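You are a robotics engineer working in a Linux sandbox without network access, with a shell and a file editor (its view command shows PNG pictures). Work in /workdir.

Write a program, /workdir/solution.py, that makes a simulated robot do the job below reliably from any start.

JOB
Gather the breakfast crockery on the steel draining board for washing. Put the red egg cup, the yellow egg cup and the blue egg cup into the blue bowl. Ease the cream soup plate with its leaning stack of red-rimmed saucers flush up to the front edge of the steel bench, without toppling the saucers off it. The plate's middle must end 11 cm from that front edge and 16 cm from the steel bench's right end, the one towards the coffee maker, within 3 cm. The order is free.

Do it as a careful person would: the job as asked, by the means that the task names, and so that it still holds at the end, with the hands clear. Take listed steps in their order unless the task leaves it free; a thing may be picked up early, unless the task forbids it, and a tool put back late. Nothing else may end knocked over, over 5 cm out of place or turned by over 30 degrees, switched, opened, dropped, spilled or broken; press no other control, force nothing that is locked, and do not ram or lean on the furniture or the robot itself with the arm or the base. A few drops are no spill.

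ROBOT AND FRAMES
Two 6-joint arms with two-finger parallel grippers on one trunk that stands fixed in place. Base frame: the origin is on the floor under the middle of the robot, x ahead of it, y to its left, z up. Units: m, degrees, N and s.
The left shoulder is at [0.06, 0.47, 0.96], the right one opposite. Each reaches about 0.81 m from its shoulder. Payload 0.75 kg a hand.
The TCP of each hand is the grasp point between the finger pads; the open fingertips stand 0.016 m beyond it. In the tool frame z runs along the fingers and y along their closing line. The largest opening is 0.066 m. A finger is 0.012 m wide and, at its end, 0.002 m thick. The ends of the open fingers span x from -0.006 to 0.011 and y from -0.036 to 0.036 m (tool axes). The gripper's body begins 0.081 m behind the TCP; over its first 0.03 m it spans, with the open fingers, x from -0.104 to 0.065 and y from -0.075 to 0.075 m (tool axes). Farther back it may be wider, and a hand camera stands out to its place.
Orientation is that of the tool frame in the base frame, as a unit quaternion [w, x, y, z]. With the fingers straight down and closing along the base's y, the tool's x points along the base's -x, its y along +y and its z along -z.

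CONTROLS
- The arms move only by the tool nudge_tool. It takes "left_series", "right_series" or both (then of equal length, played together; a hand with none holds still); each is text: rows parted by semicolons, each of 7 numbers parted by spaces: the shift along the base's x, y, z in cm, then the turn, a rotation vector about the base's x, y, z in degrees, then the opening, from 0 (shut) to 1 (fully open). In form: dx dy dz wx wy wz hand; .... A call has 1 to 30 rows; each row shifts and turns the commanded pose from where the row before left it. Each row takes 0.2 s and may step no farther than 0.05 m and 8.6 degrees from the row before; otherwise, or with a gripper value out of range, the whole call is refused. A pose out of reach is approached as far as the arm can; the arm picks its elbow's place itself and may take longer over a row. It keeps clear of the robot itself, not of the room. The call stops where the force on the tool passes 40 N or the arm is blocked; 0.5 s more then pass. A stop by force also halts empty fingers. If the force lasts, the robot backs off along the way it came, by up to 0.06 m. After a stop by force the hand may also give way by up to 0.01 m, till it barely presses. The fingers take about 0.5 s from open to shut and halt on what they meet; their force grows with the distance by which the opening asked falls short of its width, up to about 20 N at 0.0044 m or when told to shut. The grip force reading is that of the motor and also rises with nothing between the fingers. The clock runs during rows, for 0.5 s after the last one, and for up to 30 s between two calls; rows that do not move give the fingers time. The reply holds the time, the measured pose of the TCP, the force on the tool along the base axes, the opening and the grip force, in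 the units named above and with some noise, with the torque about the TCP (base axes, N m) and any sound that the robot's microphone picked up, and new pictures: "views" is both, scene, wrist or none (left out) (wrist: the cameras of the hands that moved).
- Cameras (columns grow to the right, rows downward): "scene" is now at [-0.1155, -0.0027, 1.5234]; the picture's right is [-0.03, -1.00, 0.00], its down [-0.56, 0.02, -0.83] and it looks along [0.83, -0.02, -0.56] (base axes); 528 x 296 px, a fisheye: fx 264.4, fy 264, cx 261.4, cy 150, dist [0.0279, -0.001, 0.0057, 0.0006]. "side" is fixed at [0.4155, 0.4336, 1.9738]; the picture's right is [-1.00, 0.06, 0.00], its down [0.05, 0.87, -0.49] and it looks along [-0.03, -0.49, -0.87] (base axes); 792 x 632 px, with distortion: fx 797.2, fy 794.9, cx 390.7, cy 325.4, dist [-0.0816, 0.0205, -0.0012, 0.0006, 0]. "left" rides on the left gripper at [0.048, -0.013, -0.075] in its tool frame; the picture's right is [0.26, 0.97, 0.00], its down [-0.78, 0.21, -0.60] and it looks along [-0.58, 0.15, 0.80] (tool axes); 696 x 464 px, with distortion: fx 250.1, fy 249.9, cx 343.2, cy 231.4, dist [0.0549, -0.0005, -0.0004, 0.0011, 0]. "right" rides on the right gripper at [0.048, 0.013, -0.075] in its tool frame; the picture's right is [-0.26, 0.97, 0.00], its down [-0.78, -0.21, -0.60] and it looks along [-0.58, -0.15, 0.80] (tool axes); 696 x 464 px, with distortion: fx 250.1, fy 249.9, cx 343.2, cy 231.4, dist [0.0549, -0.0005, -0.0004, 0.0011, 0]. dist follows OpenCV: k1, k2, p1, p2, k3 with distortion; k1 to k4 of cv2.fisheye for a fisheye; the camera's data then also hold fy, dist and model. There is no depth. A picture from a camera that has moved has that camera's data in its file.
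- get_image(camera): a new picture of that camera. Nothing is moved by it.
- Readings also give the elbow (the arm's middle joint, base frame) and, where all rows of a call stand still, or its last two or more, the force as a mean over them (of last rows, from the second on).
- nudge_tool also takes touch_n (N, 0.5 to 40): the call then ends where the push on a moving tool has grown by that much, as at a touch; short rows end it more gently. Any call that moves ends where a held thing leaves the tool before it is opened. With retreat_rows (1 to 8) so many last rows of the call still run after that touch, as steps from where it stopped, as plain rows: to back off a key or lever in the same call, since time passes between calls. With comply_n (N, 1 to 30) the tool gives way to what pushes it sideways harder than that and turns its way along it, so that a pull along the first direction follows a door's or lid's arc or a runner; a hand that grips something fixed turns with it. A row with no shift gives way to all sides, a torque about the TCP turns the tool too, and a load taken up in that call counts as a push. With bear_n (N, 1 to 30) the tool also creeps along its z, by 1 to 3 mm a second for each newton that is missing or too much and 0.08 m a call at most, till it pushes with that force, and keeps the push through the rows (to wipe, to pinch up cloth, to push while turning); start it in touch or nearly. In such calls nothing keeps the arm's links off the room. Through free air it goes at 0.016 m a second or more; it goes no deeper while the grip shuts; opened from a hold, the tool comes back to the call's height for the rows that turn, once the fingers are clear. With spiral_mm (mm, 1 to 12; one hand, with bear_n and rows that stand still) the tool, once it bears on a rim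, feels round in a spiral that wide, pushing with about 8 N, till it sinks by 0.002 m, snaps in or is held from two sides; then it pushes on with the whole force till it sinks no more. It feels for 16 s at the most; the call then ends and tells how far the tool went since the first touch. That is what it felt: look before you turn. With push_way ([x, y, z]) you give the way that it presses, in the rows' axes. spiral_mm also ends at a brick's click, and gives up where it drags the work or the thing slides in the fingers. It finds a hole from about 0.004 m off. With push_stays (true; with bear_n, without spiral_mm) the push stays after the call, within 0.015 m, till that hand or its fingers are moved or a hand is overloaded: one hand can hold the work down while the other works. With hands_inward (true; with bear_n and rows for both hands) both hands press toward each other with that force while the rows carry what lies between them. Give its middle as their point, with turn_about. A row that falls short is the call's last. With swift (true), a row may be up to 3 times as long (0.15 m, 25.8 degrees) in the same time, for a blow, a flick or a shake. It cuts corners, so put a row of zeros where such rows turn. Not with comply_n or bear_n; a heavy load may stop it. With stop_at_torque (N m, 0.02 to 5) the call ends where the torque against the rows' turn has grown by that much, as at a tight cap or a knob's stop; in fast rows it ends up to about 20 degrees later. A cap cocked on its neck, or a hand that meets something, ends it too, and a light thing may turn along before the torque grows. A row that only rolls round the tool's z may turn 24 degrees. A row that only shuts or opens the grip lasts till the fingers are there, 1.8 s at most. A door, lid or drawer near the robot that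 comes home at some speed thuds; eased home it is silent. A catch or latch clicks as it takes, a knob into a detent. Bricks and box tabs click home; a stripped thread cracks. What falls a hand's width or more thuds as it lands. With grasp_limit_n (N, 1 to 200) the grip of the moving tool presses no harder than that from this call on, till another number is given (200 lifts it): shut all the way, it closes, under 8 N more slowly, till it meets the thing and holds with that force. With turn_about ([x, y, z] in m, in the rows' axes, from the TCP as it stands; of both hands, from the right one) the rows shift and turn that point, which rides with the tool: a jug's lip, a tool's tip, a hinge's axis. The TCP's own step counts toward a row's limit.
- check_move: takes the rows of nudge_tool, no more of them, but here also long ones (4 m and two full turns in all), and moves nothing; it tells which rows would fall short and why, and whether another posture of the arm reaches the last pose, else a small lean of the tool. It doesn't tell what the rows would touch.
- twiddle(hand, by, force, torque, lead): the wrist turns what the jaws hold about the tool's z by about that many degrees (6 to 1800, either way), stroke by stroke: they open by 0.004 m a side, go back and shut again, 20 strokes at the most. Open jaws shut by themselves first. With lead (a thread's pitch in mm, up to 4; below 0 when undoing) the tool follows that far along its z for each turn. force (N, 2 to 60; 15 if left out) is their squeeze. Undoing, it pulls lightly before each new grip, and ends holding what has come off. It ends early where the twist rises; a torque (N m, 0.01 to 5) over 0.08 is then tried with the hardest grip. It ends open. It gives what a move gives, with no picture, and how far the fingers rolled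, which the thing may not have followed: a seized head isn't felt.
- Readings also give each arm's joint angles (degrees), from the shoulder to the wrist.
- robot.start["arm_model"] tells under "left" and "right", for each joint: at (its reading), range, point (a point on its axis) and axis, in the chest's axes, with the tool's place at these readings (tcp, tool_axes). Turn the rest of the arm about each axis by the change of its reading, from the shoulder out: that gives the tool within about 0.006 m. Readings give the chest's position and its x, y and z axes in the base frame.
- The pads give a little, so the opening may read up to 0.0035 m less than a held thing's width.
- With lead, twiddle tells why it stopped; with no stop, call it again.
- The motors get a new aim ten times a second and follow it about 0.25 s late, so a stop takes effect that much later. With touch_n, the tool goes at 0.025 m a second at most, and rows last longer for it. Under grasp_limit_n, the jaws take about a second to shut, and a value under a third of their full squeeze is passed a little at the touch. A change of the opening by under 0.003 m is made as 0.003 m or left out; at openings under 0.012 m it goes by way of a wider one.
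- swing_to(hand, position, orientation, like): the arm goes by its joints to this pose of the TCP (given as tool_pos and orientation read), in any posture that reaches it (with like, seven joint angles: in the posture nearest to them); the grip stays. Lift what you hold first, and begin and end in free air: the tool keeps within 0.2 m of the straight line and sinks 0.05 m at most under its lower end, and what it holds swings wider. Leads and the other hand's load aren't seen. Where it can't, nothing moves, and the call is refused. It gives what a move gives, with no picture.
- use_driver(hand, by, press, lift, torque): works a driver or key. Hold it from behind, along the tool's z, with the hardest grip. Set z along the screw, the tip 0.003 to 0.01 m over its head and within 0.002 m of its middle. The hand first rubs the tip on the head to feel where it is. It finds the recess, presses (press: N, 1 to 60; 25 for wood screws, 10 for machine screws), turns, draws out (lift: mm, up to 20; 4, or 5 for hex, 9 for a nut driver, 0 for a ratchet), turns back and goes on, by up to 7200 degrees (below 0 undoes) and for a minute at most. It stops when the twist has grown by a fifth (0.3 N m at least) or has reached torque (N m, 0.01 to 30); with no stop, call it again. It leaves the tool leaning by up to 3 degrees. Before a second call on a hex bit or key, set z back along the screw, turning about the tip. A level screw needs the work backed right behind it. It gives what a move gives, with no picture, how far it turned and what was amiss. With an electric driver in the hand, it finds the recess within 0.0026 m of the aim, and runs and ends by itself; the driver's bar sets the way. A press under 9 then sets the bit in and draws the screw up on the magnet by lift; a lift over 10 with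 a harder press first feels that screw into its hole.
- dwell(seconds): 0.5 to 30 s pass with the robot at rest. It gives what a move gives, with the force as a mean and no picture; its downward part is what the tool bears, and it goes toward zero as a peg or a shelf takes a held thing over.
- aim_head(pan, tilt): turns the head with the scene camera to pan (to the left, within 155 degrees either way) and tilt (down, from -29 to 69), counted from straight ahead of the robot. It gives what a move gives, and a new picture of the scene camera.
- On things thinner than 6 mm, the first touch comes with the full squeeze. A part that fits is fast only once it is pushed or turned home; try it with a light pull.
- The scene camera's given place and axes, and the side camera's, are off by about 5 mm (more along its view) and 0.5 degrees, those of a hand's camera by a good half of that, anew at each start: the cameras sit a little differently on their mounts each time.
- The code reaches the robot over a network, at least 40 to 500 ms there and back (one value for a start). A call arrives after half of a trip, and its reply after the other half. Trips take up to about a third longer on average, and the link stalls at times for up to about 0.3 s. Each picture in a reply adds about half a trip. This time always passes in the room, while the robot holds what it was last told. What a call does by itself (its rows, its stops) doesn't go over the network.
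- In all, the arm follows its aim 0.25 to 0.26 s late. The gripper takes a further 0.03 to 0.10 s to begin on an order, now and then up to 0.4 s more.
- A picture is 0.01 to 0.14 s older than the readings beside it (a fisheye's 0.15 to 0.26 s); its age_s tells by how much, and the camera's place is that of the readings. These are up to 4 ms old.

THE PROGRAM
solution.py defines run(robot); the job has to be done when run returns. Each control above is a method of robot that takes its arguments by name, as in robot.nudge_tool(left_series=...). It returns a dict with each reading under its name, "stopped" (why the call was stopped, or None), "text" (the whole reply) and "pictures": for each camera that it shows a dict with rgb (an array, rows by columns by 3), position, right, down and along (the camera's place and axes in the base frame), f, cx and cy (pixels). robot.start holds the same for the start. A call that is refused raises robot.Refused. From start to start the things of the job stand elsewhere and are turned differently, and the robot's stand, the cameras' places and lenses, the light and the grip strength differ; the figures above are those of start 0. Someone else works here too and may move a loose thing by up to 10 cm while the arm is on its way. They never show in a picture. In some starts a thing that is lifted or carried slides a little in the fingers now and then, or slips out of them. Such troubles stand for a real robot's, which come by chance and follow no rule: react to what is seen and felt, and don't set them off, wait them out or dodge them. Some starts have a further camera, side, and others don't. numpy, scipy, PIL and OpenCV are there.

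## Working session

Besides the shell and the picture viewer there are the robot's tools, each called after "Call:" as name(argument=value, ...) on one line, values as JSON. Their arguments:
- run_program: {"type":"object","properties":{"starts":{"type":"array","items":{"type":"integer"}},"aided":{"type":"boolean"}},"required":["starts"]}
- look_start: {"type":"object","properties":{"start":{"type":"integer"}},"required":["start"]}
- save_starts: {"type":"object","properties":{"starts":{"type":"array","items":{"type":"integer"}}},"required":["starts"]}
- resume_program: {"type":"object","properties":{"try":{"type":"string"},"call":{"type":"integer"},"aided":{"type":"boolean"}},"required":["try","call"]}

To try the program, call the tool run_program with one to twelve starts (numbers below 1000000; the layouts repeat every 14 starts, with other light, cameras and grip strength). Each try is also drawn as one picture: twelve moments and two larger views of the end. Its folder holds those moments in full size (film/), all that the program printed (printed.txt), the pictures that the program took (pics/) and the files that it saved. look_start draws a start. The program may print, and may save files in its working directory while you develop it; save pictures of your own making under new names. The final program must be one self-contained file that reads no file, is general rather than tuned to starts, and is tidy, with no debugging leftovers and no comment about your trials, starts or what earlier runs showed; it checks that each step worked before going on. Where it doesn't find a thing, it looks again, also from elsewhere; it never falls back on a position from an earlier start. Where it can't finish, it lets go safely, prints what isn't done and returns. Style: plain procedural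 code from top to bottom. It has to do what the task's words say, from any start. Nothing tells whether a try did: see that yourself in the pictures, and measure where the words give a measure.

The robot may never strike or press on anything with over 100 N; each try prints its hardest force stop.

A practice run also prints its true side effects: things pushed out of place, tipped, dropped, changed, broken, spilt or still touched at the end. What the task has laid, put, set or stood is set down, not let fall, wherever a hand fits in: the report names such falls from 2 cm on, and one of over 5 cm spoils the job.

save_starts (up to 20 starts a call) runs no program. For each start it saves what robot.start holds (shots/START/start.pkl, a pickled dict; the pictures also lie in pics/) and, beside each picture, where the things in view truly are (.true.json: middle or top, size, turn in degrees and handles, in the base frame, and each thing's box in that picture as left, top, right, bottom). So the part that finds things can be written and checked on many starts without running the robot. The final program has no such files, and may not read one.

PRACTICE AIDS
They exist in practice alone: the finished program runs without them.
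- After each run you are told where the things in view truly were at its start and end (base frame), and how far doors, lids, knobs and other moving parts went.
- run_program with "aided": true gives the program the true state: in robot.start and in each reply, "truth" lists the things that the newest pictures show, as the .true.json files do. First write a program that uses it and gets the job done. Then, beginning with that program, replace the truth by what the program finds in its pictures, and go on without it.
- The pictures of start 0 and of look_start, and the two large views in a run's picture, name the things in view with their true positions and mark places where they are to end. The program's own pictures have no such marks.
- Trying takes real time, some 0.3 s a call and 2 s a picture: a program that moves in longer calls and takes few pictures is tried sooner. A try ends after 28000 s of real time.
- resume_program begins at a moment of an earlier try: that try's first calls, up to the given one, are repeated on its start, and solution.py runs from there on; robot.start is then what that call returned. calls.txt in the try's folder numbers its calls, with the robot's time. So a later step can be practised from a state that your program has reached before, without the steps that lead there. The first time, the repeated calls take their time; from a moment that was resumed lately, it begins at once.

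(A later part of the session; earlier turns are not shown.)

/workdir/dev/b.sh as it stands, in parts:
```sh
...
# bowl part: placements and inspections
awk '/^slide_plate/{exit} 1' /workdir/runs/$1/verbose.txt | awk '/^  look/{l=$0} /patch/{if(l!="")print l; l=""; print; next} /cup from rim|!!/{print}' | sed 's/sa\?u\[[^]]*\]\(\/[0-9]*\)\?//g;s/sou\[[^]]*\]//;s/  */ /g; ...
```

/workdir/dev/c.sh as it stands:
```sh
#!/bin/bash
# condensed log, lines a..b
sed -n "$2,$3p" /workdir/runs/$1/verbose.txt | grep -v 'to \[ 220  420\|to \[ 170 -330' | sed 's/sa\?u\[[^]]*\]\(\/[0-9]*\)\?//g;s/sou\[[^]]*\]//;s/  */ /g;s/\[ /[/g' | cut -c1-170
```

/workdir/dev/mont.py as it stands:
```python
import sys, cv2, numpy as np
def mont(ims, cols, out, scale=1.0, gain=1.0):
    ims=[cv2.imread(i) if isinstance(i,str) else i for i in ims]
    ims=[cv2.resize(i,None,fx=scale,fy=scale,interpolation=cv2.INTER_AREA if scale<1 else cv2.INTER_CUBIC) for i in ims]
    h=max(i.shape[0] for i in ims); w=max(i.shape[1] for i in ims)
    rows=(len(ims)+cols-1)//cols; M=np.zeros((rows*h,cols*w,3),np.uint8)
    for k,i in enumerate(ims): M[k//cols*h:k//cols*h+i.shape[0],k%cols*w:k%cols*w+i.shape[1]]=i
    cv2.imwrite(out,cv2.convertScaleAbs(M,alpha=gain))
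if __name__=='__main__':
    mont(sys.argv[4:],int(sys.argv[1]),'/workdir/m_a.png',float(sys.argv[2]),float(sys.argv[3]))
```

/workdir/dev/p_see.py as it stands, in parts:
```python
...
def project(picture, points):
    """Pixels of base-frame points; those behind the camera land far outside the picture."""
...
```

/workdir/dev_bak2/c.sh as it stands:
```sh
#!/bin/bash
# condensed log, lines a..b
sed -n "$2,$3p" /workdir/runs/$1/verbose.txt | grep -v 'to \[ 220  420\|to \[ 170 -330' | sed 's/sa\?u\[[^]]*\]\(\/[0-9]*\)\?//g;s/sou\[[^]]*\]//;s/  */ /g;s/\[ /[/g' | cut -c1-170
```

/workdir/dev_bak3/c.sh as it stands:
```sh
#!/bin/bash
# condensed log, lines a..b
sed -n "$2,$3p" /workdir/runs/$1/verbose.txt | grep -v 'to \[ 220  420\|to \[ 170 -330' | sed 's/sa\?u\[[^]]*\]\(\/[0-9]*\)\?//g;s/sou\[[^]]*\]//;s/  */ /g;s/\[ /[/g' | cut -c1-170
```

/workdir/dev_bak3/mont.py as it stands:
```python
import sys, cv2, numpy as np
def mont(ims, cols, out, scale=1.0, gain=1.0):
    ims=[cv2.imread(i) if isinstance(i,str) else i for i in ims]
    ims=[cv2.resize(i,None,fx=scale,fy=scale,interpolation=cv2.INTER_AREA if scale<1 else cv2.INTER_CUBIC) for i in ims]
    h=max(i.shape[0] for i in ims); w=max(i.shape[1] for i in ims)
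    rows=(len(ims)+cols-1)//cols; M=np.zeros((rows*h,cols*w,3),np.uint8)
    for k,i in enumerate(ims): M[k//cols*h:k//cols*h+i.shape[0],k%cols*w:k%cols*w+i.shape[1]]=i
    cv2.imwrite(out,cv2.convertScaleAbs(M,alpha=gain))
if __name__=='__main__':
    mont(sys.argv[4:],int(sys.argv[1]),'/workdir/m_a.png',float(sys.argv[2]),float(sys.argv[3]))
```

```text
truly, parts that move: coffee maker switch turns from 0 (shut) to 24 (open) degrees: -0 at the start, -0 to -0 on the way, -0 at the end; coffee maker water arm with the filter lid turns from 0 (shut) to 75 (open) degrees: 0 at the start, 0 to 0 on the way, 0 at the end; dishwasher power button slides from 0 (shut) to 4 (open) mm: -0 at the start, -0 to -0 on the way, -0 at the end; pull-out bread board slides from 0 (shut) to 320 (open) mm: 0 at the start, 0 to 0 on the way, 0 at the end; top sink bench drawer slides from 0 (shut) to 380 (open) mm: 0 at the start, 0 to 0 on the way, 0 at the end; second sink bench drawer slides from 0 (shut) to 380 (open) mm: 0 at the start, 0 to 0 on the way, 0 at the end; dishwasher start button slides from 0 (shut) to 4 (open) mm: -0 at the start, -0 to -0 on the way, -0 at the end
Setback: the yellow egg cup slipped out of the fingers
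Done.

start 104: the program ran to its end; ended at 312 s after 146 calls; force stops 0; side effects: none; picture: runs/016_start104/film.png
truly, at the start (base frame, m): egg cup middle [0.414, -0.16, 0.92], turned -127.0 degrees; bowl middle [0.588, 0.014, 0.932], turned 141.0 degrees; egg cup middle [0.43, 0.026, 0.92], turned -71.0 degrees; egg cup middle [0.406, -0.072, 0.92], turned 74.0 degrees; soup plate middle [0.6, -0.2, 0.92], turned -90.0 degrees; steel draining board top [0.55, -0.13, 0.9], turned -90.0 degrees; coffee maker switch middle [0.524, -0.436, 1.01], turned to -0.0 degrees (shut 0.0, open 24.0); saucer middle [0.605, -0.211, 0.925], turned -90.0 degrees; saucer middle [0.6, -0.206, 0.916], turned -90.0 degrees; small jar middle [0.43, -0.428, 0.851], turned -90.0 degrees; pull-out bread board middle [0.591, -0.147, 0.836], slid to 0.0 (shut 0.0, open 0.32); coffee maker middle [0.504, -0.555, 1.076], turned -136.0 degrees
truly, at the end (base frame, m): egg cup middle [0.613, 0.041, 0.958], turned -104.0 degrees; bowl middle [0.588, 0.014, 0.932], turned 140.0 degrees; egg cup middle [0.6, 0.005, 0.924], turned -59.0 degrees; egg cup middle [0.567, 0.031, 0.941], turned 93.0 degrees; soup plate middle [0.446, -0.192, 0.92], turned -89.0 degrees; steel draining board top [0.55, -0.13, 0.9], turned -90.0 degrees; saucer middle [0.452, -0.204, 0.925], turned -92.0 degrees; saucer middle [0.448, -0.199, 0.916], turned -92.0 degrees; coffee maker switch middle [0.524, -0.436, 1.01], turned to -0.0 degrees (shut 0.0, open 24.0); filter holder middle [0.444, -0.621, 1.15], turned -116.0 degrees; coffee maker water arm with the filter lid middle [0.465, -0.6, 1.228], turned to 0.0 degrees (shut 0.0, open 75.0); small jar middle [0.43, -0.428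, 0.851], turned -90.0 degrees; coffee jug middle [0.446, -0.628, 1.024], turned -104.0 degrees; coffee maker middle [0.504, -0.555, 1.076], turned -136.0 degrees
truly, parts that move: coffee maker switch turns from 0 (shut) to 24 (open) degrees: -0 at the start, -0 to -0 on the way, -0 at the end; pull-out bread board slides from 0 (shut) to 320 (open) mm: 0 at the start, 0 to 0 on the way, 0 at the end; coffee maker water arm with the filter lid turns from 0 (shut) to 75 (open) degrees: 0 at the start, 0 to 0 on the way, 0 at the end; dishwasher power button slides from 0 (shut) to 4 (open) mm: -0 at the start, -0 to -0 on the way, -0 at the end; top sink bench drawer slides from 0 (shut) to 380 (open) mm: 0 at the start, 0 to 0 on the way, 0 at the end; second sink bench drawer slides from 0 (shut) to 380 (open) mm: 0 at the start, 0 to 0 on the way, 0 at the end; tap spout turns from -50 (shut) to 50 (open) degrees: 18 at the start, 18 to 18 on the way, 18 at the end; tap lever turns from 0 (shut) to 25 (open) degrees: -0 at the start, -0 to -0 on the way, -0 at the end
Done.

start 105: the program ran to its end; ended at 260 s after 121 calls; force stops 0; side effects: none; picture: runs/016_start105/film.png
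truly, at the start (base frame, m): egg cup middle [0.341, -0.132, 0.92], turned 156.0 degrees; bowl middle [0.472, 0.133, 0.932], turned 88.0 degrees; egg cup middle [0.335, 0.123, 0.92], turned 13.0 degrees; egg cup middle [0.408, -0.053, 0.92], turned 94.0 degrees; soup plate middle [0.55, -0.1, 0.92], turned -90.0 degrees; steel draining board top [0.5, -0.03, 0.9], turned -90.0 degrees; coffee maker switch middle [0.474, -0.336, 1.01], turned to -0.0 degrees (shut 0.0, open 24.0); saucer middle [0.555, -0.111, 0.925], turned -90.0 degrees; saucer middle [0.55, -0.106, 0.916], turned -90.0 degrees; small jar middle [0.38, -0.328, 0.851], turned -90.0 degrees; coffee maker middle [0.454, -0.455, 1.076], turned -136.0 degrees; filter holder middle [0.394, -0.521, 1.15], turned -116.0 degrees; coffee maker water arm with the filter lid middle [0.415, -0.5, 1.228], turned to 0.0 degrees (shut 0.0, open 75.0); pull-out bread board middle [0.541, -0.046, 0.836], slid to 0.0 (shut 0.0, open 0.32); coffee jug middle [0.396, -0.528, 1.024], turned -104.0 degrees; dishwasher power button middle [0.296, -0.333, 0.757], slid to -0.0 (shut 0.0, open 0.004)
truly, at the end (base frame, m): egg cup middle [0.464, 0.091, 0.946], turned 164.0 degrees; bowl middle [0.467, 0.125, 0.932], turned 83.0 degrees; egg cup middle [0.489, 0.128, 0.93], turned 21.0 degrees; egg cup middle [0.446, 0.137, 0.936], turned 161.0 degrees; soup plate middle [0.406, -0.096, 0.92], turned -99.0 degrees; steel draining board top [0.5, -0.03, 0.9], turned -90.0 degrees; filter holder middle [0.394, -0.521, 1.15], turned -116.0 degrees; coffee maker water arm with the filter lid middle [0.415, -0.5, 1.228], turned to 0.0 degrees (shut 0.0, open 75.0); coffee jug middle [0.396, -0.528, 1.024], turned -104.0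 degrees; coffee maker switch middle [0.474, -0.336, 1.01], turned to -0.0 degrees (shut 0.0, open 24.0); coffee maker middle [0.454, -0.455, 1.076], turned -136.0 degrees; small jar middle [0.38, -0.328, 0.851], turned -90.0 degrees; saucer middle [0.412, -0.106, 0.925], turned -98.0 degrees; saucer middle [0.409, -0.101, 0.916], turned -98.0 degrees; dishwasher power button middle [0.296, -0.333, 0.757], slid to -0.0 (shut 0.0, open 0.004); kettle switch middle [0.368, -0.432, 1.536], turned to 0.0 degrees (shut 0.0, open 14.0)
truly, parts that move: coffee maker switch turns from 0 (shut) to 24 (open) degrees: -0 at the start, -0 to -0 on the way, -0 at the end; coffee maker water arm with the filter lid turns from 0 (shut) to 75 (open) degrees: 0 at the start, 0 to 0 on the way, 0 at the end; pull-out bread board slides from 0 (shut) to 320 (open) mm: 0 at the start, 0 to 0 on the way, 0 at the end; dishwasher power button slides from 0 (shut) to 4 (open) mm: -0 at the start, -0 to -0 on the way, -0 at the end; dishwasher start button slides from 0 (shut) to 4 (open) mm: -0 at the start, -0 to -0 on the way, -0 at the end; coffee maker tank lid turns from 0 (shut) to 105 (open) degrees: 100 at the start, 100 to 100 on the way, 100 at the end; kettle switch turns from 0 (shut) to 14 (open) degrees: 0 at the start, 0 to 0 on the way, 0 at the end; top sink bench drawer slides from 0 (shut) to 380 (open) mm: 0 at the start, 0 to 0 on the way, 0 at the end
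Done.

start 106: the program ran to its end; ended at 237 s after 133 calls; force stops 0; side effects: none; picture: runs/016_start106/film.png
truly, at the start (base frame, m): egg cup middle [0.325, -0.041, 0.92], turned 28.0 degrees; bowl middle [0.425, 0.097, 0.932], turned -94.0 degrees; egg cup middle [0.277, 0.134, 0.92], turned 80.0 degrees; egg cup middle [0.278, 0.061, 0.92], turned 44.0 degrees; soup plate middle [0.5, -0.1, 0.92], turned -90.0 degrees; steel draining board top [0.45, -0.03, 0.9], turned -90.0 degrees; coffee maker switch middle [0.424, -0.336, 1.01], turned to -0.0 degrees (shut 0.0, open 24.0); saucer middle [0.505, -0.111, 0.925], turned -90.0 degrees; saucer middle [0.5, -0.106, 0.916], turned -90.0 degrees; small jar middle [0.33, -0.328, 0.851], turned -90.0 degrees; pull-out bread board middle [0.491, -0.047, 0.836], slid to 0.0 (shut 0.0, open 0.32); coffee maker middle [0.404, -0.455, 1.076], turned -136.0 degrees; coffee maker water arm with the filter lid middle [0.365, -0.5, 1.228], turned to 0.0 degrees (shut 0.0, open 75.0); filter holder middle [0.344, -0.521, 1.15], turned -116.0 degrees; coffee maker tank lid middle [0.526, -0.438, 1.274], turned to 100.0 degrees (shut 0.0, open 105.0); coffee jug middle [0.346, -0.528, 1.024], turned -104.0 degrees
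truly, at the end (base frame, m): egg cup middle [0.403, 0.066, 0.956], turned 44.0 degrees; bowl middle [0.423, 0.099, 0.932], turned -96.0 degrees; egg cup middle [0.441, 0.093, 0.929], turned 94.0 degrees; egg cup middle [0.403, 0.107, 0.934], turned 46.0 degrees; soup plate middle [0.341, -0.092, 0.92], turned -91.0 degrees; steel draining board top [0.45, -0.03, 0.9], turned -90.0 degrees; filter holder middle [0.344, -0.521, 1.15], turned -116.0 degrees; coffee maker water arm with the filter lid middle [0.365, -0.5, 1.228], turned to 0.0 degrees (shut 0.0, open 75.0); coffee maker switch middle [0.424, -0.336, 1.01], turned to -0.0 degrees (shut 0.0, open 24.0); coffee jug middle [0.346, -0.528, 1.024], turned -104.0 degrees; coffee maker middle [0.404, -0.455, 1.076], turned -136.0 degrees; small jar middle [0.33, -0.328, 0.851], turned -90.0 degrees; saucer middle [0.349, -0.101, 0.925], turned -90.0 degrees; saucer middle [0.345, -0.097, 0.916], turned -90.0 degrees; coffee maker tank lid middle [0.526, -0.438, 1.274], turned to 100.0 degrees (shut 0.0, open 105.0); dishwasher power button middle [0.246, -0.333, 0.757], slid to -0.0 (shut 0.0, open 0.004)
truly, parts that move: coffee maker switch turns from 0 (shut) to 24 (open) degrees: -0 at the start, -0 to -0 on the way, -0 at the end; pull-out bread board slides from 0 (shut) to 320 (open) mm: 0 at the start, 0 to 0 on the way, 0 at the end; coffee maker water arm with the filter lid turns from 0 (shut) to 75 (open) degrees: 0 at the start, 0 to 0 on the way, 0 at the end; coffee maker tank lid turns from 0 (shut) to 105 (open) degrees: 100 at the start, 100 to 100 on the way, 100 at the end; dishwasher power button slides from 0 (shut) to 4 (open) mm: -0 at the start, -0 to -0 on the way, -0 at the end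; dishwasher start button slides from 0 (shut) to 4 (open) mm: -0 at the start, -0 to -0 on the way, -0 at the end; kettle switch turns from 0 (shut) to 14 (open) degrees: 0 at the start, 0 to 0 on the way, 0 at the end; top sink bench drawer slides from 0 (shut) to 380 (open) mm: 0 at the start, 0 to 0 on the way, 0 at the end
Setback: the yellow egg cup slipped out of the fingers
Done.

start 107: the program ran to its end; ended at 245 s after 122 calls; force stops 0; side effects: none; picture: runs/016_start107/film.png
truly, at the start (base frame, m): egg cup middle [0.337, -0.098, 0.92], turned -121.0 degrees; bowl middle [0.529, 0.15, 0.932], turned 93.0 degrees; egg cup middle [0.381, 0.192, 0.92], turned -17.0 degrees; egg cup middle [0.397, -0.003, 0.92], turned 26.0 degrees; soup plate middle [0.55, -0.05, 0.92], turned -90.0 degrees; steel draining board top [0.5, 0.02, 0.9], turned -90.0 degrees; coffee maker switch middle [0.474, -0.286, 1.01], turned to -0.0 degrees (shut 0.0, open 24.0); saucer middle [0.555, -0.061, 0.925], turned -90.0 degrees; saucer middle [0.55, -0.056, 0.916], turned -90.0 degrees; small jar middle [0.38, -0.278, 0.851], turned -90.0 degrees; coffee maker middle [0.454, -0.405, 1.076], turned -136.0 degrees; filter holder middle [0.394, -0.471, 1.15], turned -116.0 degrees; coffee maker water arm with the filter lid middle [0.415, -0.45, 1.228], turned to 0.0 degrees (shut 0.0, open 75.0); coffee jug middle [0.396, -0.478, 1.024], turned -104.0 degrees; pull-out bread board middle [0.541, 0.004, 0.836], slid to 0.0 (shut 0.0, open 0.32); dishwasher power button middle [0.296, -0.283, 0.757], slid to -0.0 (shut 0.0, open 0.004)
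truly, at the end (base frame, m): egg cup middle [0.518, 0.114, 0.955], turned -81.0 degrees; bowl middle [0.528, 0.151, 0.932], turned 92.0 degrees; egg cup middle [0.549, 0.145, 0.93], turned -11.0 degrees; egg cup middle [0.508, 0.157, 0.933], turned 52.0 degrees; soup plate middle [0.4, -0.038, 0.92], turned -90.0 degrees; steel draining board top [0.5, 0.02, 0.9], turned -90.0 degrees; filter holder middle [0.394, -0.471, 1.15], turned -116.0 degrees; coffee maker water arm with the filter lid middle [0.415, -0.45, 1.228], turned to 0.0 degrees (shut 0.0, open 75.0); coffee jug middle [0.396, -0.478, 1.024], turned -104.0 degrees; coffee maker switch middle [0.474, -0.286, 1.01], turned to -0.0 degrees (shut 0.0, open 24.0); coffee maker middle [0.454, -0.405, 1.076], turned -136.0 degrees; coffee maker tank lid middle [0.576, -0.388, 1.274], turned to 100.0 degrees (shut 0.0, open 105.0); kettle switch middle [0.368, -0.382, 1.536], turned to 0.0 degrees (shut 0.0, open 14.0); dishwasher start button middle [0.296, -0.355, 0.757], slid to -0.0 (shut 0.0, open 0.004); dishwasher power button middle [0.296, -0.283, 0.757], slid to -0.0 (shut 0.0, open 0.004); saucer middle [0.406, -0.048, 0.925], turned -89.0 degrees
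truly, parts that move: coffee maker switch turns from 0 (shut) to 24 (open) degrees: -0 at the start, -0 to -0 on the way, -0 at the end; coffee maker water arm with the filter lid turns from 0 (shut) to 75 (open) degrees: 0 at the start, 0 to 0 on the way, 0 at the end; pull-out bread board slides from 0 (shut) to 320 (open) mm: 0 at the start, 0 to 0 on the way, 0 at the end; dishwasher power button slides from 0 (shut) to 4 (open) mm: -0 at the start, -0 to -0 on the way, -0 at the end; dishwasher start button slides from 0 (shut) to 4 (open) mm: -0 at the start, -0 to -0 on the way, -0 at the end; coffee maker tank lid turns from 0 (shut) to 105 (open) degrees: 100 at the start, 100 to 100 on the way, 100 at the end; kettle switch turns from 0 (shut) to 14 (open) degrees: 0 at the start, 0 to 0 on the way, 0 at the end; top sink bench drawer slides from 0 (shut) to 380 (open) mm: 0 at the start, 0 to 0 on the way, 0 at the end
Done.

start 108: the program ran to its end; ended at 255 s after 157 calls; force stops 0; side effects: none; picture: runs/016_start108/film.png
truly, at the start (base frame, m): egg cup middle [0.354, -0.152, 0.92], turned 106.0 degrees; bowl middle [0.621, 0.074, 0.932], turned 72.0 degrees; egg cup middle [0.487, 0.067, 0.92], turned -11.0 degrees; egg cup middle [0.368, -0.03, 0.92], turned -76.0 degrees; soup plate middle [0.55, -0.15, 0.92], turned -90.0 degrees; steel draining board top [0.5, -0.08, 0.9], turned -90.0 degrees; coffee maker switch middle [0.474, -0.386, 1.01], turned to -0.0 degrees (shut 0.0, open 24.0); saucer middle [0.555, -0.161, 0.925], turned -90.0 degrees; saucer middle [0.55, -0.156, 0.916], turned -90.0 degrees; small jar middle [0.38, -0.378, 0.851], turned -90.0 degrees; coffee maker middle [0.454, -0.505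, 1.076], turned -136.0 degrees; coffee maker water arm with the filter lid middle [0.415, -0.55, 1.228], turned to 0.0 degrees (shut 0.0, open 75.0); filter holder middle [0.394, -0.571, 1.15], turned -116.0 degrees; pull-out bread board middle [0.541, -0.097, 0.836], slid to 0.0 (shut 0.0, open 0.32); coffee jug middle [0.396, -0.578, 1.024], turned -104.0 degrees; coffee maker tank lid middle [0.576, -0.488, 1.274], turned to 100.0 degrees (shut 0.0, open 105.0)
truly, at the end (base frame, m): egg cup middle [0.617, 0.109, 0.947], turned 137.0 degrees; bowl middle [0.614, 0.076, 0.932], turned 75.0 degrees; egg cup middle [0.59, 0.074, 0.938], turned -13.0 degrees; egg cup middle [0.631, 0.07, 0.928], turned -33.0 degrees; soup plate middle [0.395, -0.142, 0.92], turned -92.0 degrees; steel draining board top [0.5, -0.08, 0.9], turned -90.0 degrees; filter holder middle [0.394, -0.571, 1.15], turned -116.0 degrees; coffee maker water arm with the filter lid middle [0.415, -0.55, 1.228], turned to 0.0 degrees (shut 0.0, open 75.0); coffee maker switch middle [0.474, -0.386, 1.01], turned to -0.0 degrees (shut 0.0, open 24.0); coffee jug middle [0.396, -0.578, 1.024], turned -104.0 degrees; saucer middle [0.405, -0.146, 0.924], turned -85.0 degrees; small jar middle [0.38, -0.378, 0.851], turned -90.0 degrees; saucer middle [0.401, -0.143, 0.916], turned -85.0 degrees; coffee maker middle [0.454, -0.505, 1.076], turned -136.0 degrees; dishwasher power button middle [0.296, -0.383, 0.757], slid to -0.0 (shut 0.0, open 0.004); dishwasher start button middle [0.296, -0.455, 0.757], slid to -0.0 (shut 0.0, open 0.004)
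truly, parts that move: coffee maker switch turns from 0 (shut) to 24 (open) degrees: -0 at the start, -0 to -0 on the way, -0 at the end; coffee maker water arm with the filter lid turns from 0 (shut) to 75 (open) degrees: 0 at the start, 0 to 0 on the way, 0 at the end; pull-out bread board slides from 0 (shut) to 320 (open) mm: 0 at the start, 0 to 0 on the way, 0 at the end; coffee maker tank lid turns from 0 (shut) to 105 (open) degrees: 100 at the start, 100 to 100 on the way, 100 at the end; dishwasher power button slides from 0 (shut) to 4 (open) mm: -0 at the start, -0 to -0 on the way, -0 at the end; dishwasher start button slides from 0 (shut) to 4 (open) mm: -0 at the start, -0 to -0 on the way, -0 at the end; top sink bench drawer slides from 0 (shut) to 380 (open) mm: 0 at the start, 0 to 0 on the way, 0 at the end; second sink bench drawer slides from 0 (shut) to 380 (open) mm: 0 at the start, 0 to 0 on the way, 0 at the end
Done.

start 109: the program ran to its end; ended at 257 s after 146 calls; force stops 0; side effects: none; picture: runs/016_start109/film.png
truly, at the start (base frame, m): egg cup middle [0.34, -0.259, 0.92], turned -143.0 degrees; bowl middle [0.504, 0.085, 0.932], turned -178.0 degrees; egg cup middle [0.322, 0.094, 0.92], turned 155.0 degrees; egg cup middle [0.389, -0.117, 0.92], turned -105.0 degrees; soup plate middle [0.55, -0.15, 0.92], turned -90.0 degrees; steel draining board top [0.5, -0.08, 0.9], turned -90.0 degrees; coffee maker switch middle [0.474, -0.386, 1.01], turned to -0.0 degrees (shut 0.0, open 24.0); saucer middle [0.555, -0.161, 0.925], turned -90.0 degrees; saucer middle [0.55, -0.156, 0.916], turned -90.0 degrees; small jar middle [0.38, -0.378, 0.851], turned -90.0 degrees; coffee maker middle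 [0.454, -0.505, 1.076], turned -136.0 degrees; filter holder middle [0.394, -0.571, 1.15], turned -116.0 degrees; coffee maker water arm with the filter lid middle [0.415, -0.55, 1.228], turned to 0.0 degrees (shut 0.0, open 75.0); pull-out bread board middle [0.541, -0.096, 0.836], slid to 0.0 (shut 0.0, open 0.32); coffee jug middle [0.396, -0.578, 1.024], turned -104.0 degrees; coffee maker tank lid middle [0.576, -0.488, 1.274], turned to 100.0 degrees (shut 0.0, open 105.0)
truly, at the end (base frame, m): egg cup middle [0.472, 0.054, 0.949], turned -103.0 degrees; bowl middle [0.492, 0.079, 0.932], turned 176.0 degrees; egg cup middle [0.508, 0.071, 0.928], turned 168.0 degrees; egg cup middle [0.476, 0.097, 0.938], turned -100.0 degrees; soup plate middle [0.396, -0.144, 0.92], turned -90.0 degrees; steel draining board top [0.5, -0.08, 0.9], turned -90.0 degrees; filter holder middle [0.394, -0.571, 1.15], turned -116.0 degrees; coffee maker water arm with the filter lid middle [0.415, -0.55, 1.228], turned to 0.0 degrees (shut 0.0, open 75.0); coffee maker switch middle [0.474, -0.386, 1.01], turned to -0.0 degrees (shut 0.0, open 24.0); coffee jug middle [0.396, -0.578, 1.024], turned -104.0 degrees; small jar middle [0.38, -0.378, 0.851], turned -90.0 degrees; saucer middle [0.404, -0.144, 0.924], turned -80.0 degrees; saucer middle [0.401, -0.142, 0.916], turned -81.0 degrees; coffee maker middle [0.454, -0.505, 1.076], turned -136.0 degrees; dishwasher power button middle [0.296, -0.383, 0.757], slid to -0.0 (shut 0.0, open 0.004); dishwasher start button middle [0.296, -0.455, 0.757], slid to -0.0 (shut 0.0, open 0.004)
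truly, parts that move: coffee maker switch turns from 0 (shut) to 24 (open) degrees: -0 at the start, -0 to -0 on the way, -0 at the end; coffee maker water arm with the filter lid turns from 0 (shut) to 75 (open) degrees: 0 at the start, 0 to 0 on the way, 0 at the end; pull-out bread board slides from 0 (shut) to 320 (open) mm: 0 at the start, 0 to 0 on the way, 0 at the end; coffee maker tank lid turns from 0 (shut) to 105 (open) degrees: 100 at the start, 100 to 100 on the way, 100 at the end; dishwasher power button slides from 0 (shut) to 4 (open) mm: -0 at the start, -0 to -0 on the way, -0 at the end; dishwasher start button slides from 0 (shut) to 4 (open) mm: -0 at the start, -0 to -0 on the way, -0 at the end; top sink bench drawer slides from 0 (shut) to 380 (open) mm: 0 at the start, 0 to 0 on the way, 0 at the end; second sink bench drawer slides from 0 (shut) to 380 (open) mm: 0 at the start, 0 to 0 on the way, 0 at the end
Setback: the yellow egg cup is not where it was
Done.

start 110: the program ran to its end; ended at 203 s after 113 calls; force stops 0; side effects: none; picture: runs/016_start110/film.png
truly, at the start (base frame, m): egg cup middle [0.345, -0.101, 0.92], turned -177.0 degrees; bowl middle [0.578, 0.078, 0.932], turned -78.0 degrees; egg cup middle [0.33, 0.105, 0.92], turned 120.0 degrees; egg cup middle [0.451, 0.021, 0.92], turned 72.0 degrees; soup plate middle [0.55, -0.15, 0.92], turned -90.0 degrees; steel draining board top [0.5, -0.08, 0.9], turned -90.0 degrees; coffee maker switch middle [0.474, -0.386, 1.01], turned to -0.0 degrees (shut 0.0, open 24.0); saucer middle [0.555, -0.161, 0.925], turned -90.0 degrees; saucer middle [0.55, -0.156, 0.916], turned -90.0 degrees; small jar middle [0.38, -0.378, 0.851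], turned -90.0 degrees; coffee maker middle [0.454, -0.505, 1.076], turned -136.0 degrees; coffee maker water arm with the filter lid middle [0.415, -0.55, 1.228], turned to 0.0 degrees (shut 0.0, open 75.0); filter holder middle [0.394, -0.571, 1.15], turned -116.0 degrees; pull-out bread board middle [0.541, -0.097, 0.836], slid to 0.0 (shut 0.0, open 0.32); coffee jug middle [0.396, -0.578, 1.024], turned -104.0 degrees; coffee maker tank lid middle [0.576, -0.488, 1.274], turned to 100.0 degrees (shut 0.0, open 105.0)
truly, at the end (base frame, m): egg cup middle [0.57, 0.042, 0.947], turned -151.0 degrees; bowl middle [0.575, 0.073, 0.932], turned -75.0 degrees; egg cup middle [0.592, 0.076, 0.927], turned 135.0 degrees; egg cup middle [0.55, 0.079, 0.94], turned 117.0 degrees; soup plate middle [0.398, -0.138, 0.92], turned -92.0 degrees; steel draining board top [0.5, -0.08, 0.9], turned -90.0 degrees; filter holder middle [0.394, -0.571, 1.15], turned -116.0 degrees; coffee maker water arm with the filter lid middle [0.415, -0.55, 1.228], turned to 0.0 degrees (shut 0.0, open 75.0); coffee maker switch middle [0.474, -0.386, 1.01], turned to -0.0 degrees (shut 0.0, open 24.0); coffee jug middle [0.396, -0.578, 1.024], turned -104.0 degrees; small jar middle [0.38, -0.378, 0.851], turned -90.0 degrees; coffee maker middle [0.454, -0.505, 1.076], turned -136.0 degrees; saucer middle [0.409, -0.144, 0.925], turned -85.0 degrees; saucer middle [0.404, -0.14, 0.917], turned -86.0 degrees; dishwasher power button middle [0.296, -0.383, 0.757], slid to -0.0 (shut 0.0, open 0.004); dishwasher start button middle [0.296, -0.455, 0.757], slid to -0.0 (shut 0.0, open 0.004)
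truly, parts that move: coffee maker switch turns from 0 (shut) to 24 (open) degrees: -0 at the start, -0 to -0 on the way, -0 at the end; coffee maker water arm with the filter lid turns from 0 (shut) to 75 (open) degrees: 0 at the start, 0 to 0 on the way, 0 at the end; pull-out bread board slides from 0 (shut) to 320 (open) mm: 0 at the start, 0 to 0 on the way, 0 at the end; coffee maker tank lid turns from 0 (shut) to 105 (open) degrees: 100 at the start, 100 to 100 on the way, 100 at the end; dishwasher power button slides from 0 (shut) to 4 (open) mm: -0 at the start, -0 to -0 on the way, -0 at the end; dishwasher start button slides from 0 (shut) to 4 (open) mm: -0 at the start, -0 to -0 on the way, -0 at the end; top sink bench drawer slides from 0 (shut) to 380 (open) mm: 0 at the start, 0 to 0 on the way, 0 at the end; dishwasher water valve turns from 0 (shut) to 90 (open) degrees: 0 at the start, 0 to 0 on the way, 0 at the end
Done.

start 111: the program ran to its end; ended at 221 s after 116 calls; force stops 0; side effects: none; picture: runs/016_start111/film.png
truly, at the start (base frame, m): egg cup middle [0.322, -0.136, 0.92], turned -68.0 degrees; bowl middle [0.582, 0.118, 0.932], turned -81.0 degrees; egg cup middle [0.331, 0.157, 0.92], turned -137.0 degrees; egg cup middle [0.371, 0.07, 0.92], turned 168.0 degrees; soup plate middle [0.55, -0.1, 0.92], turned -90.0 degrees; steel draining board top [0.5, -0.03, 0.9], turned -90.0 degrees; coffee maker switch middle [0.474, -0.336, 1.01], turned to -0.0 degrees (shut 0.0, open 24.0); saucer middle [0.555, -0.111, 0.925], turned -90.0 degrees; saucer middle [0.55, -0.106, 0.916], turned -90.0 degrees; small jar middle [0.38, -0.328, 0.851], turned -90.0 degrees; coffee maker middle [0.454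, -0.455, 1.076], turned -136.0 degrees; pull-out bread board middle [0.541, -0.046, 0.836], slid to 0.0 (shut 0.0, open 0.32); filter holder middle [0.394, -0.521, 1.15], turned -116.0 degrees; coffee maker water arm with the filter lid middle [0.415, -0.5, 1.228], turned to 0.0 degrees (shut 0.0, open 75.0)
truly, at the end (base frame, m): egg cup middle [0.559, 0.085, 0.947], turned -19.0 degrees; bowl middle [0.576, 0.112, 0.932], turned -80.0 degrees; egg cup middle [0.593, 0.107, 0.928], turned -114.0 degrees; egg cup middle [0.559, 0.129, 0.938], turned -160.0 degrees; soup plate middle [0.39, -0.095, 0.92], turned -93.0 degrees; steel draining board top [0.5, -0.03, 0.9], turned -90.0 degrees; filter holder middle [0.394, -0.521, 1.15], turned -116.0 degrees; coffee maker water arm with the filter lid middle [0.415, -0.5, 1.228], turned to 0.0 degrees (shut 0.0, open 75.0); coffee jug middle [0.396, -0.528, 1.024], turned -104.0 degrees; coffee maker switch middle [0.474, -0.336, 1.01], turned to -0.0 degrees (shut 0.0, open 24.0); coffee maker middle [0.454, -0.455, 1.076], turned -136.0 degrees; saucer middle [0.398, -0.105, 0.924], turned -91.0 degrees; saucer middle [0.393, -0.102, 0.916], turned -92.0 degrees; dishwasher power button middle [0.296, -0.333, 0.757], slid to -0.0 (shut 0.0, open 0.004); dishwasher start button middle [0.296, -0.405, 0.757], slid to -0.0 (shut 0.0, open 0.004); kettle switch middle [0.368, -0.432, 1.536], turned to 0.0 degrees (shut 0.0, open 14.0)
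truly, parts that move: coffee maker switch turns from 0 (shut) to 24 (open) degrees: -0 at the start, -0 to -0 on the way, -0 at the end; pull-out bread board slides from 0 (shut) to 320 (open) mm: 0 at the start, 0 to 0 on the way, 0 at the end; coffee maker water arm with the filter lid turns from 0 (shut) to 75 (open) degrees: 0 at the start, 0 to 0 on the way, 0 at the end; dishwasher power button slides from 0 (shut) to 4 (open) mm: -0 at the start, -0 to -0 on the way, -0 at the end; dishwasher start button slides from 0 (shut) to 4 (open) mm: -0 at the start, -0 to -0 on the way, -0 at the end; coffee maker tank lid turns from 0 (shut) to 105 (open) degrees: 100 at the start, 100 to 100 on the way, 100 at the end; kettle switch turns from 0 (shut) to 14 (open) degrees: 0 at the start, 0 to 0 on the way, 0 at the end; top sink bench drawer slides from 0 (shut) to 380 (open) mm: 0 at the start, 0 to 0 on the way, 0 at the end
Done.
```

View /workdir/runs/016_start102/film.png

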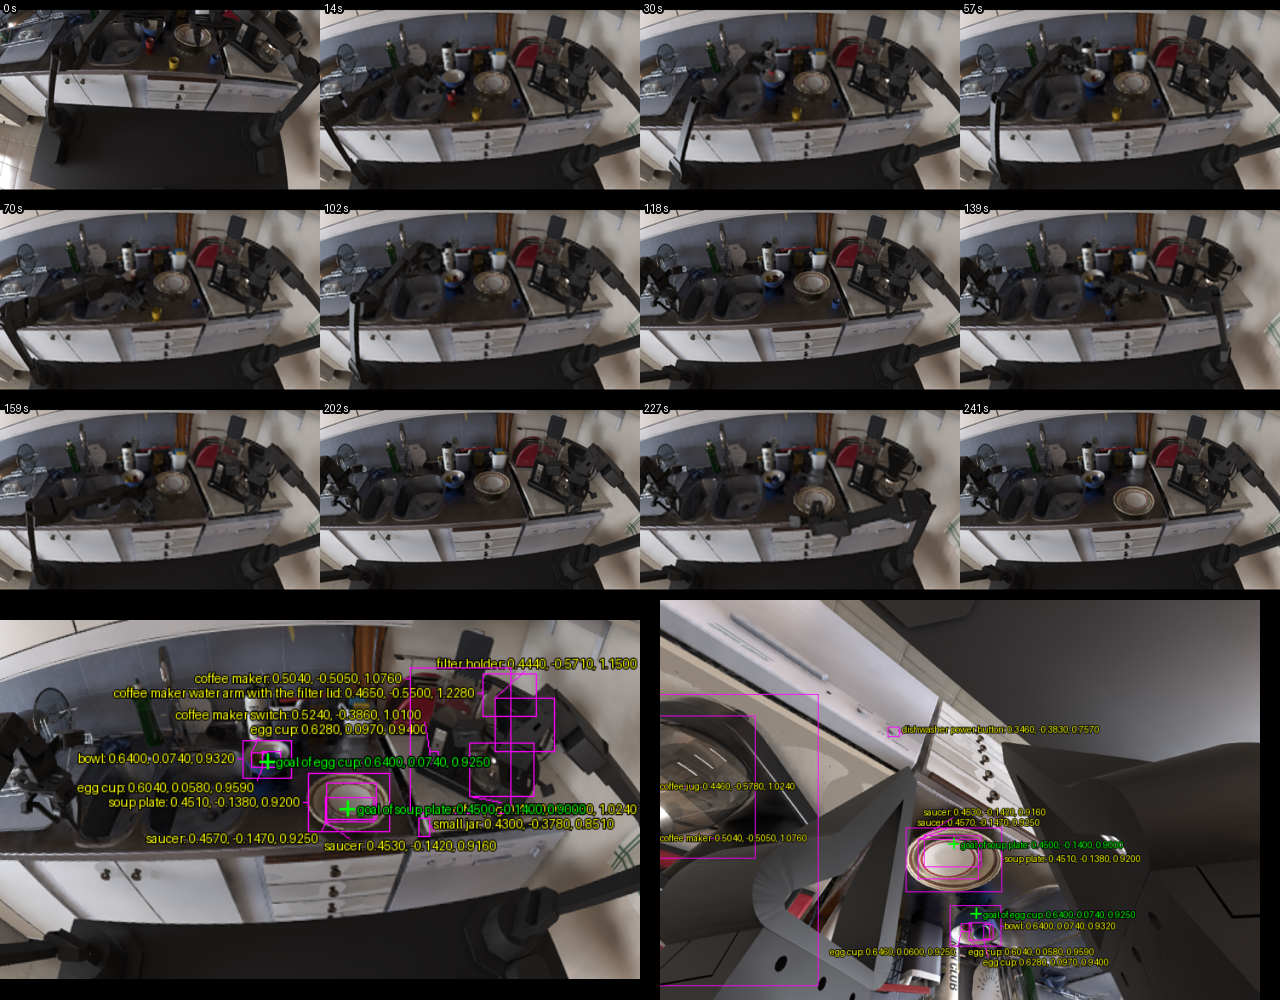

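```bash
cd /workdir/dev; cat b.sh showb.py; for s in 100 101 102 103 104 105 106 107 108 109 110 111; do echo $s; grep -h 'cup from rim\|patch' ../runs/016_start$s/verbose.txt | sed 's/lowered t[0-9]* \[[^]]*\]/L/;s/  */ /g;s/\[ /[/g;s/cup from rim//;s/patch //' | tr '\n' ';'; echo; done
```

```text
#!/bin/bash
# bowl part: placements and inspections
awk '/^slide_plate/{exit} 1' /workdir/runs/$1/verbose.txt | awk '/^  look/{l=$0} /patch/{if(l!="")print l; l=""; print; next} /cup from rim|!!/{print}' | sed 's/sa\?u\[[^]]*\]\(\/[0-9]*\)\?//g;s/sou\[[^]]*\]//;s/  */ /g;s/\[ /[/g' | awk '/^ patch/{printf "%s",$0; next} {printf "\n%s",$0}' | cut -c1-190; echo
import sys
exec(open('/workdir/dev/p_head.py').read()+open('/workdir/dev/p_move.py').read()+open('/workdir/dev/p_see.py').read()+open('/workdir/dev/viz.py').read())
import pickle,glob
from mont import mont
ims=[]
for a in sys.argv[3:]:
    run,ks=a.split(':'); run=run.replace('.','_start'); L=pickle.load(open(f'/workdir/runs/{run}/log.pkl','rb'))
    for k in ks.split(','):
        l=L[int(k)]; p=l['pic']; im=p['rgb'][...,::-1].copy(); rim=[f for f in l['fits'] if f[0]=='dish'][0][2]
        for name in HUES:
            x=patches_in_bowl(p,name,rim[:3])+rim[:3]
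            if len(x): dots(im,p,x,dict(red=(255,255,0),yellow=(255,0,0),blue=(0,255,255))[name])
        draw_dish(im,p,rim,0.066,(255,0,255)); u,v=project(p,rim[:3]).astype(int)
        im=np.pad(im,((130,130),(130,130),(0,0)))[v+15:v+245,u+15:u+245].copy(); cv2.putText(im,f'{run}:{k}',(3,14),0,0.45,(0,255,255),1); ims.append(im)
mont(ims,int(sys.argv[1]),'/workdir/m_a.png',float(sys.argv[2]))
100
 L err [-1 3 0]  [14 -6 -33] aside -1; yellow 228 [15 0]; L err [-2 0 -1]  [-34 8 -11] aside 1; red 348 [-24 6]; yellow 230 [25 -2]; L err [-2 1 1]  [-194 -62 -43] aside 0; L err [1 1 1]  [-8 -38 -1] aside 2; red 270 [-27 18]; yellow 250 [23 7]; blue 282 [-10 -36];
101
 L err [2 -1 1]  [16 -6 -31] aside -1; red 230 [13 -4]; L err [-1 2 -1]  [-24 26 -10] aside -1; red 230 [18 -12]; yellow 344 [-19 22]; L err [3 3 0]  [-32 -28 5] aside 3; red 226 [24 -10]; yellow 322 [-16 22]; blue 250 [-24 -32];
102
 L err [-1 1 1]  [12 -4 -28] aside -0; red 354 [10 -4]; L err [0 0 1]  [-12 36 -6] aside -17; red 290 [11 -18]; yellow 172 [-8 15]; L err [-1 0 0]  [-237 -90 -39] aside 0; L err [0 1 0]  [-36 -22 2] aside 4; red 278 [9 -18]; yellow 162 [-8 17]; blue 254 [-37 -30];
103
 L err [-1 1 -2]  [14 -6 -33] aside -0; red 236 [18 -5]; L err [-2 1 1]  [-20 24 -15] aside -0; red 246 [21 -7]; yellow 306 [-18 17]; L err [-3 1 4]  [-166 -61 -39] aside 0; L err [1 -1 1]  [-22 -32 -3] aside 4; red 252 [25 -4]; yellow 320 [-18 16]; blue 264 [-20 -37];
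104
 L err [1 -1 1]  [14 -6 -19] aside 1; red 252 [8 -7]; L err [-1 -1 0]  [-24 26 -10] aside 1; red 208 [14 -13]; yellow 256 [-23 14]; L err [0 -2 4]  [-192 -24 -45] aside 0; L err [0 -3 1]  [22 34 0] aside -2; red 170 [14 -17]; yellow 264 [-25 18]; blue 434 [33 30];
105
 L err [0 3 -1]  [16 -6 -28] aside -1; red 226 [8 6]; L err [-2 2 0]  [-34 18 -7] aside 1; red 150 [25 5]; yellow 328 [-28 13]; L err [1 1 1]  [-12 -36 -4] aside 4; red 224 [32 6]; yellow 264 [-16 10]; blue 382 [-6 -40];
106
 L err [2 1 0]  [14 -8 -32] aside 0; red 238 [9 -1]; L err [-2 2 1]  [-30 18 -10] aside 2; red 186 [14 -2]; yellow 280 [-34 15]; L err [2 1 0]  [-24 -32 0] aside 5; red 230 [25 -4]; yellow 270 [-22 6]; blue 346 [-26 -39];
107
 L err [0 2 -1]  [16 -6 -31] aside -1; red 212 [7 -1]; L err [-1 1 1]  [-32 18 -8] aside 1; red 174 [19 -6]; yellow 378 [-25 11]; L err [1 3 0]  [-22 -34 3] aside 4; red 228 [28 -7]; yellow 250 [-21 1]; blue 312 [-15 -42];
108
 L err [1 3 0]  [16 -6 -26] aside -0; yellow 248 [14 -1]; L err [0 0 1]  [-34 6 -11] aside 2; red 276 [-24 -4]; yellow 270 [22 -3]; L err [-1 -1 -1]  [-269 -81 -39] aside 0; L err [-2 -2 0]  [-8 42 2] aside -2; red 290 [-20 -3]; yellow 256 [23 -11]; blue 380 [13 37];
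109
 L err [-2 0 1]  [14 -8 -32] aside 1; red 208 [11 -4]; L err [-3 1 0]  [-26 22 -12] aside 1; red 212 [22 -13]; yellow 306 [-16 19]; L err [-1 -1 -2]  [-149 -96 -39] aside 0; L err [2 0 -3]  [-26 -30 -1] aside 5; red 226 [26 -8]; yellow 318 [-17 21]; blue 274 [-22 -33];
110
 L err [0 1 1]  [16 -6 -31] aside 1; red 172 [19 -2]; L err [-1 0 1]  [-30 -2 -16] aside 19; red 182 [26 -2]; yellow 284 [-26 10]; L err [1 2 -1]  [-8 -38 -2] aside 5; red 198 [27 7]; yellow 324 [-24 12]; blue 374 [-1 -40];
111
 L err [-1 2 -1]  [16 -6 -31] aside -0; red 180 [13 -5]; L err [-2 1 1]  [-24 24 -12] aside -0; red 180 [21 -13]; yellow 236 [-20 14]; L err [3 1 1]  [-26 -30 0] aside 4; red 186 [24 -9]; yellow 232 [-19 16]; blue 416 [-19 -37];
```

```bash
cd /workdir/dev; cat > lastb.py <<'E'
import sys
exec(open('/workdir/dev/p_head.py').read()+open('/workdir/dev/p_move.py').read()+open('/workdir/dev/p_see.py').read())
import pickle
from mont import mont
ims=[]
for run in sys.argv[3:]:
    L=pickle.load(open(f'/workdir/runs/{run}/log.pkl','rb'))
    ls=[l for l in L if any(f[0]=='cloud' for f in l['fits'])]
    for l in ls[-3:]:
        p=l['pic']; im=p['rgb'][...,::-1].copy(); rim=[f for f in l['fits'] if f[0]=='dish'][0][2]
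        u,v=project(p,rim[:3]).astype(int)
        im=np.pad(im,((130,130),(130,130),(0,0)))[v+15:v+245,u+15:u+245].copy(); cv2.putText(im,run,(3,14),0,0.45,(0,255,255),1); ims.append(im)
mont(ims,int(sys.argv[1]),'/workdir/m_a.png',float(sys.argv[2]))
E
python lastb.py 6 1.0 016_start102 016_start104 016_start106 016_start107 016_start101 016_start103
```

```text
(no output)
```

View /workdir/m_a.png

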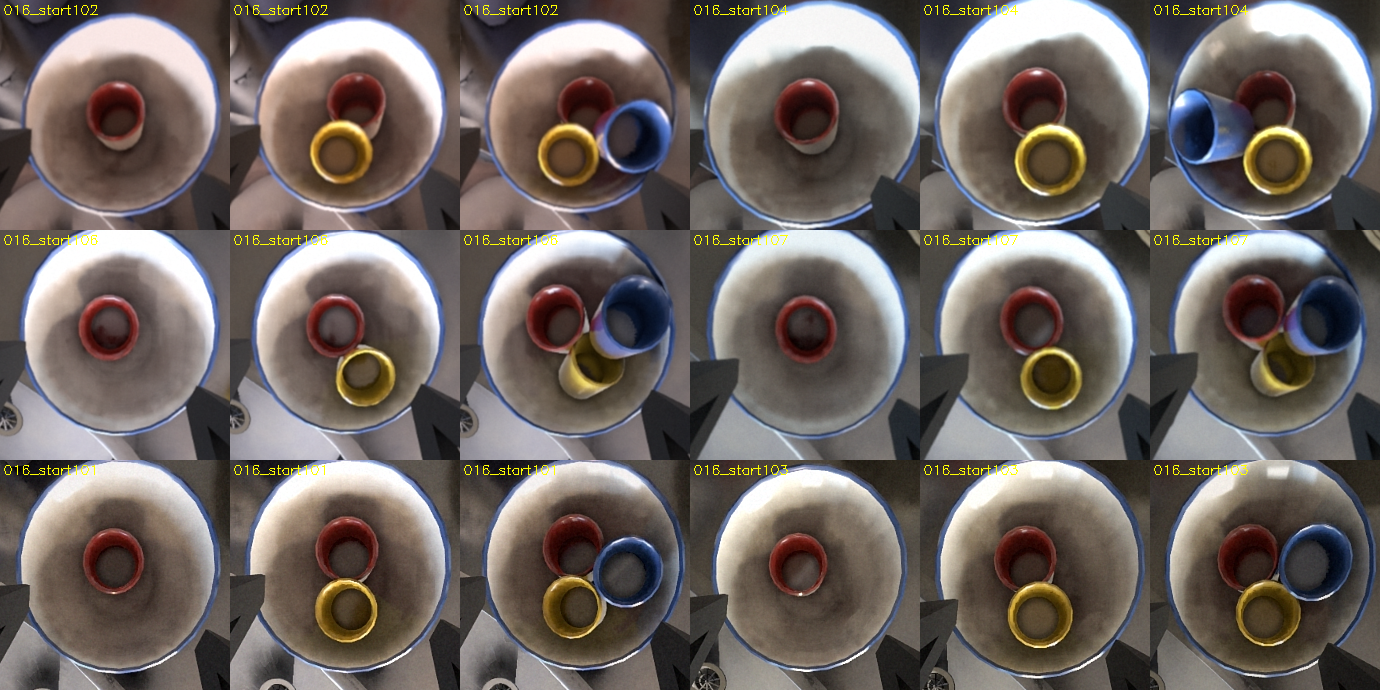

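```bash
cd /workdir/dev; for s in 103 106 109; do echo == $s; n=$(grep -n '!!' ../runs/016_start$s/verbose.txt | head -1 | cut -d: -f1); ./c.sh 016_start$s $((n-9)) $((n+17)) | grep -v '^ look'; done
```

```text
== 103
 camera left [0 -2 -3] skew [-0. 3. 0.]
 cup yellow [368 -36 925] [-1. -0.] 1.03 err 
 l t72 to [368 -36 951] tilt35 err [-1 -1 -2] F20 w65.9 
 lowered t75 [368 -36 941] err [1 -3 3] 
 cup yellow [368 -37 926] [0. -1.] 0.86 err 
set_in_bowl left
 l t79 to [368 -39 1025] tilt35 err [1 0 1] F10 w43.3 
 !! the yellow egg cup slipped out of the fingers
 scene True [334 -302] {'plate': [595, -154], 'bowl': [565, 57], 'yellow': [391, -36], 'blue': [416, -231]} [0.17, 0.91, 0.74] {'red'} way [-151 12]
pick_cup left yellow 35
 l t93 to [356 17 1036] tilt35 err [-2 2 -16] F18 w65.9 
 l t94 to [356 17 1036] tilt35 err [1 -4 -3] F7 w65.9 
 cup yellow [387 -35 924] [0. 0.] 1.07 err 
 l t96 to [370 -9 990] tilt35 err [-1 -1 -2] F19 w65.9 
 cup yellow [388 -36 925] [-0. -1.] 1.01 err 
 l t99 to [388 -36 951] tilt35 err [-1 -1 0] F21 w65.9 
 lowered t103 [388 -36 941] err [1 -4 1] 
 cup yellow [388 -37 926] [0. -0.] 0.85 err 
set_in_bowl left
 l t107 to [388 -39 1025] tilt36 err [2 -2 1] F10 w40.7 
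== 106
 l t69 to [267 86 990] tilt15 err [-1 -2 -1] F7 w66.0 
 camera left [-7 0 -1] skew [-2. -1. 0.]
 cup yellow [279 63 924] [-0. 0.] 0.90 err 
 l t72 to [279 63 950] tilt15 err [-2 0 -5] F15 w66.0 
 lowered t76 [279 63 940] err [1 -2 1] 
 cup yellow [279 62 924] [-1. 0.] 0.76 err 
set_in_bowl left
 !! the yellow egg cup slipped out of the fingers
 scene True [244 -257] {'plate': [508, -105], 'bowl': [437, 96], 'yellow': [320, 68], 'blue': [332, -43]} [0.04, 0.7, 0.68] {'red'} way [-154 8]
pick_cup left yellow 15
 l t93 to [280 98 1036] tilt15 err [-3 2 -6] F17 w65.8 
 cup yellow [314 74 922] [0. -1.] 0.87 err 
 l t95 to [297 92 988] tilt15 err [0 -3 1] F8 w65.8 
 cup yellow [313 71 924] [-1. 0.] 0.91 err 
 l t98 to [313 71 950] tilt15 err [0 0 -1] F17 w65.8 
 lowered t102 [313 71 940] err [2 -3 -1] 
 cup yellow [314 71 923] [-1. 0.] 0.85 err 
set_in_bowl left
 l t106 to [315 68 1025] tilt15 err [1 0 -3] F10 w43.0 
 l t108 to [419 114 1035] tilt15 err [1 0 1] F22 w43.0 
== 109
 camera left [-6 -1 4] skew [2. 1. -1.]
 cup yellow [383 -128 925] [-1. 1.] 1.10 err 
 l t71 to [365 -95 991] tilt40 err [2 0 -1] F25 w66.0 
 camera left [-6 -2 3] skew [3. 2. -1.]
 cup yellow [361 -98 902] [-32. -1.] 0.22 err 
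 cup yellow [354 -86 901] [-5. -6.] 0.16 err 
 cup yellow [350 -89 911] [-90. 27.] 0.24 err 
 !! the yellow egg cup is not where it was
 l t74 to [367 -95 1025] tilt40 err [0 -2 2] F10 w66.0 
 scene True [284 -298] {'plate': [544, -145], 'bowl': [501, 93], 'yellow': [339, -62], 'blue': [334, -257]} [0.02, 0.79, 0.74] {'red'} way [-152 9]
pick_cup left yellow 15
 l t86 to [316 -18 1036] tilt20 err [-1 5 -11] F23 w66.0 
 cup yellow [341 -78 922] [1. 0.] 1.07 err 
 l t88 to [329 -55 988] tilt20 err [-1 -3 -1] F30 w66.0 
 cup yellow [341 -78 923] [-1. -0.] 1.03 err 
 l t90 to [341 -78 949] tilt20 err [-2 -4 -3] F30 w66.0 
 lowered t92 [341 -78 939] err [2 -5 0] 
 cup yellow [340 -78 923] [-1. 0.] 0.90 err 
 l t94 to [340 -78 939] tilt20 err [-1 0 -9] F34 w66.0 
 lowered t94 [340 -78 939] err [-1 0 -9] 
```

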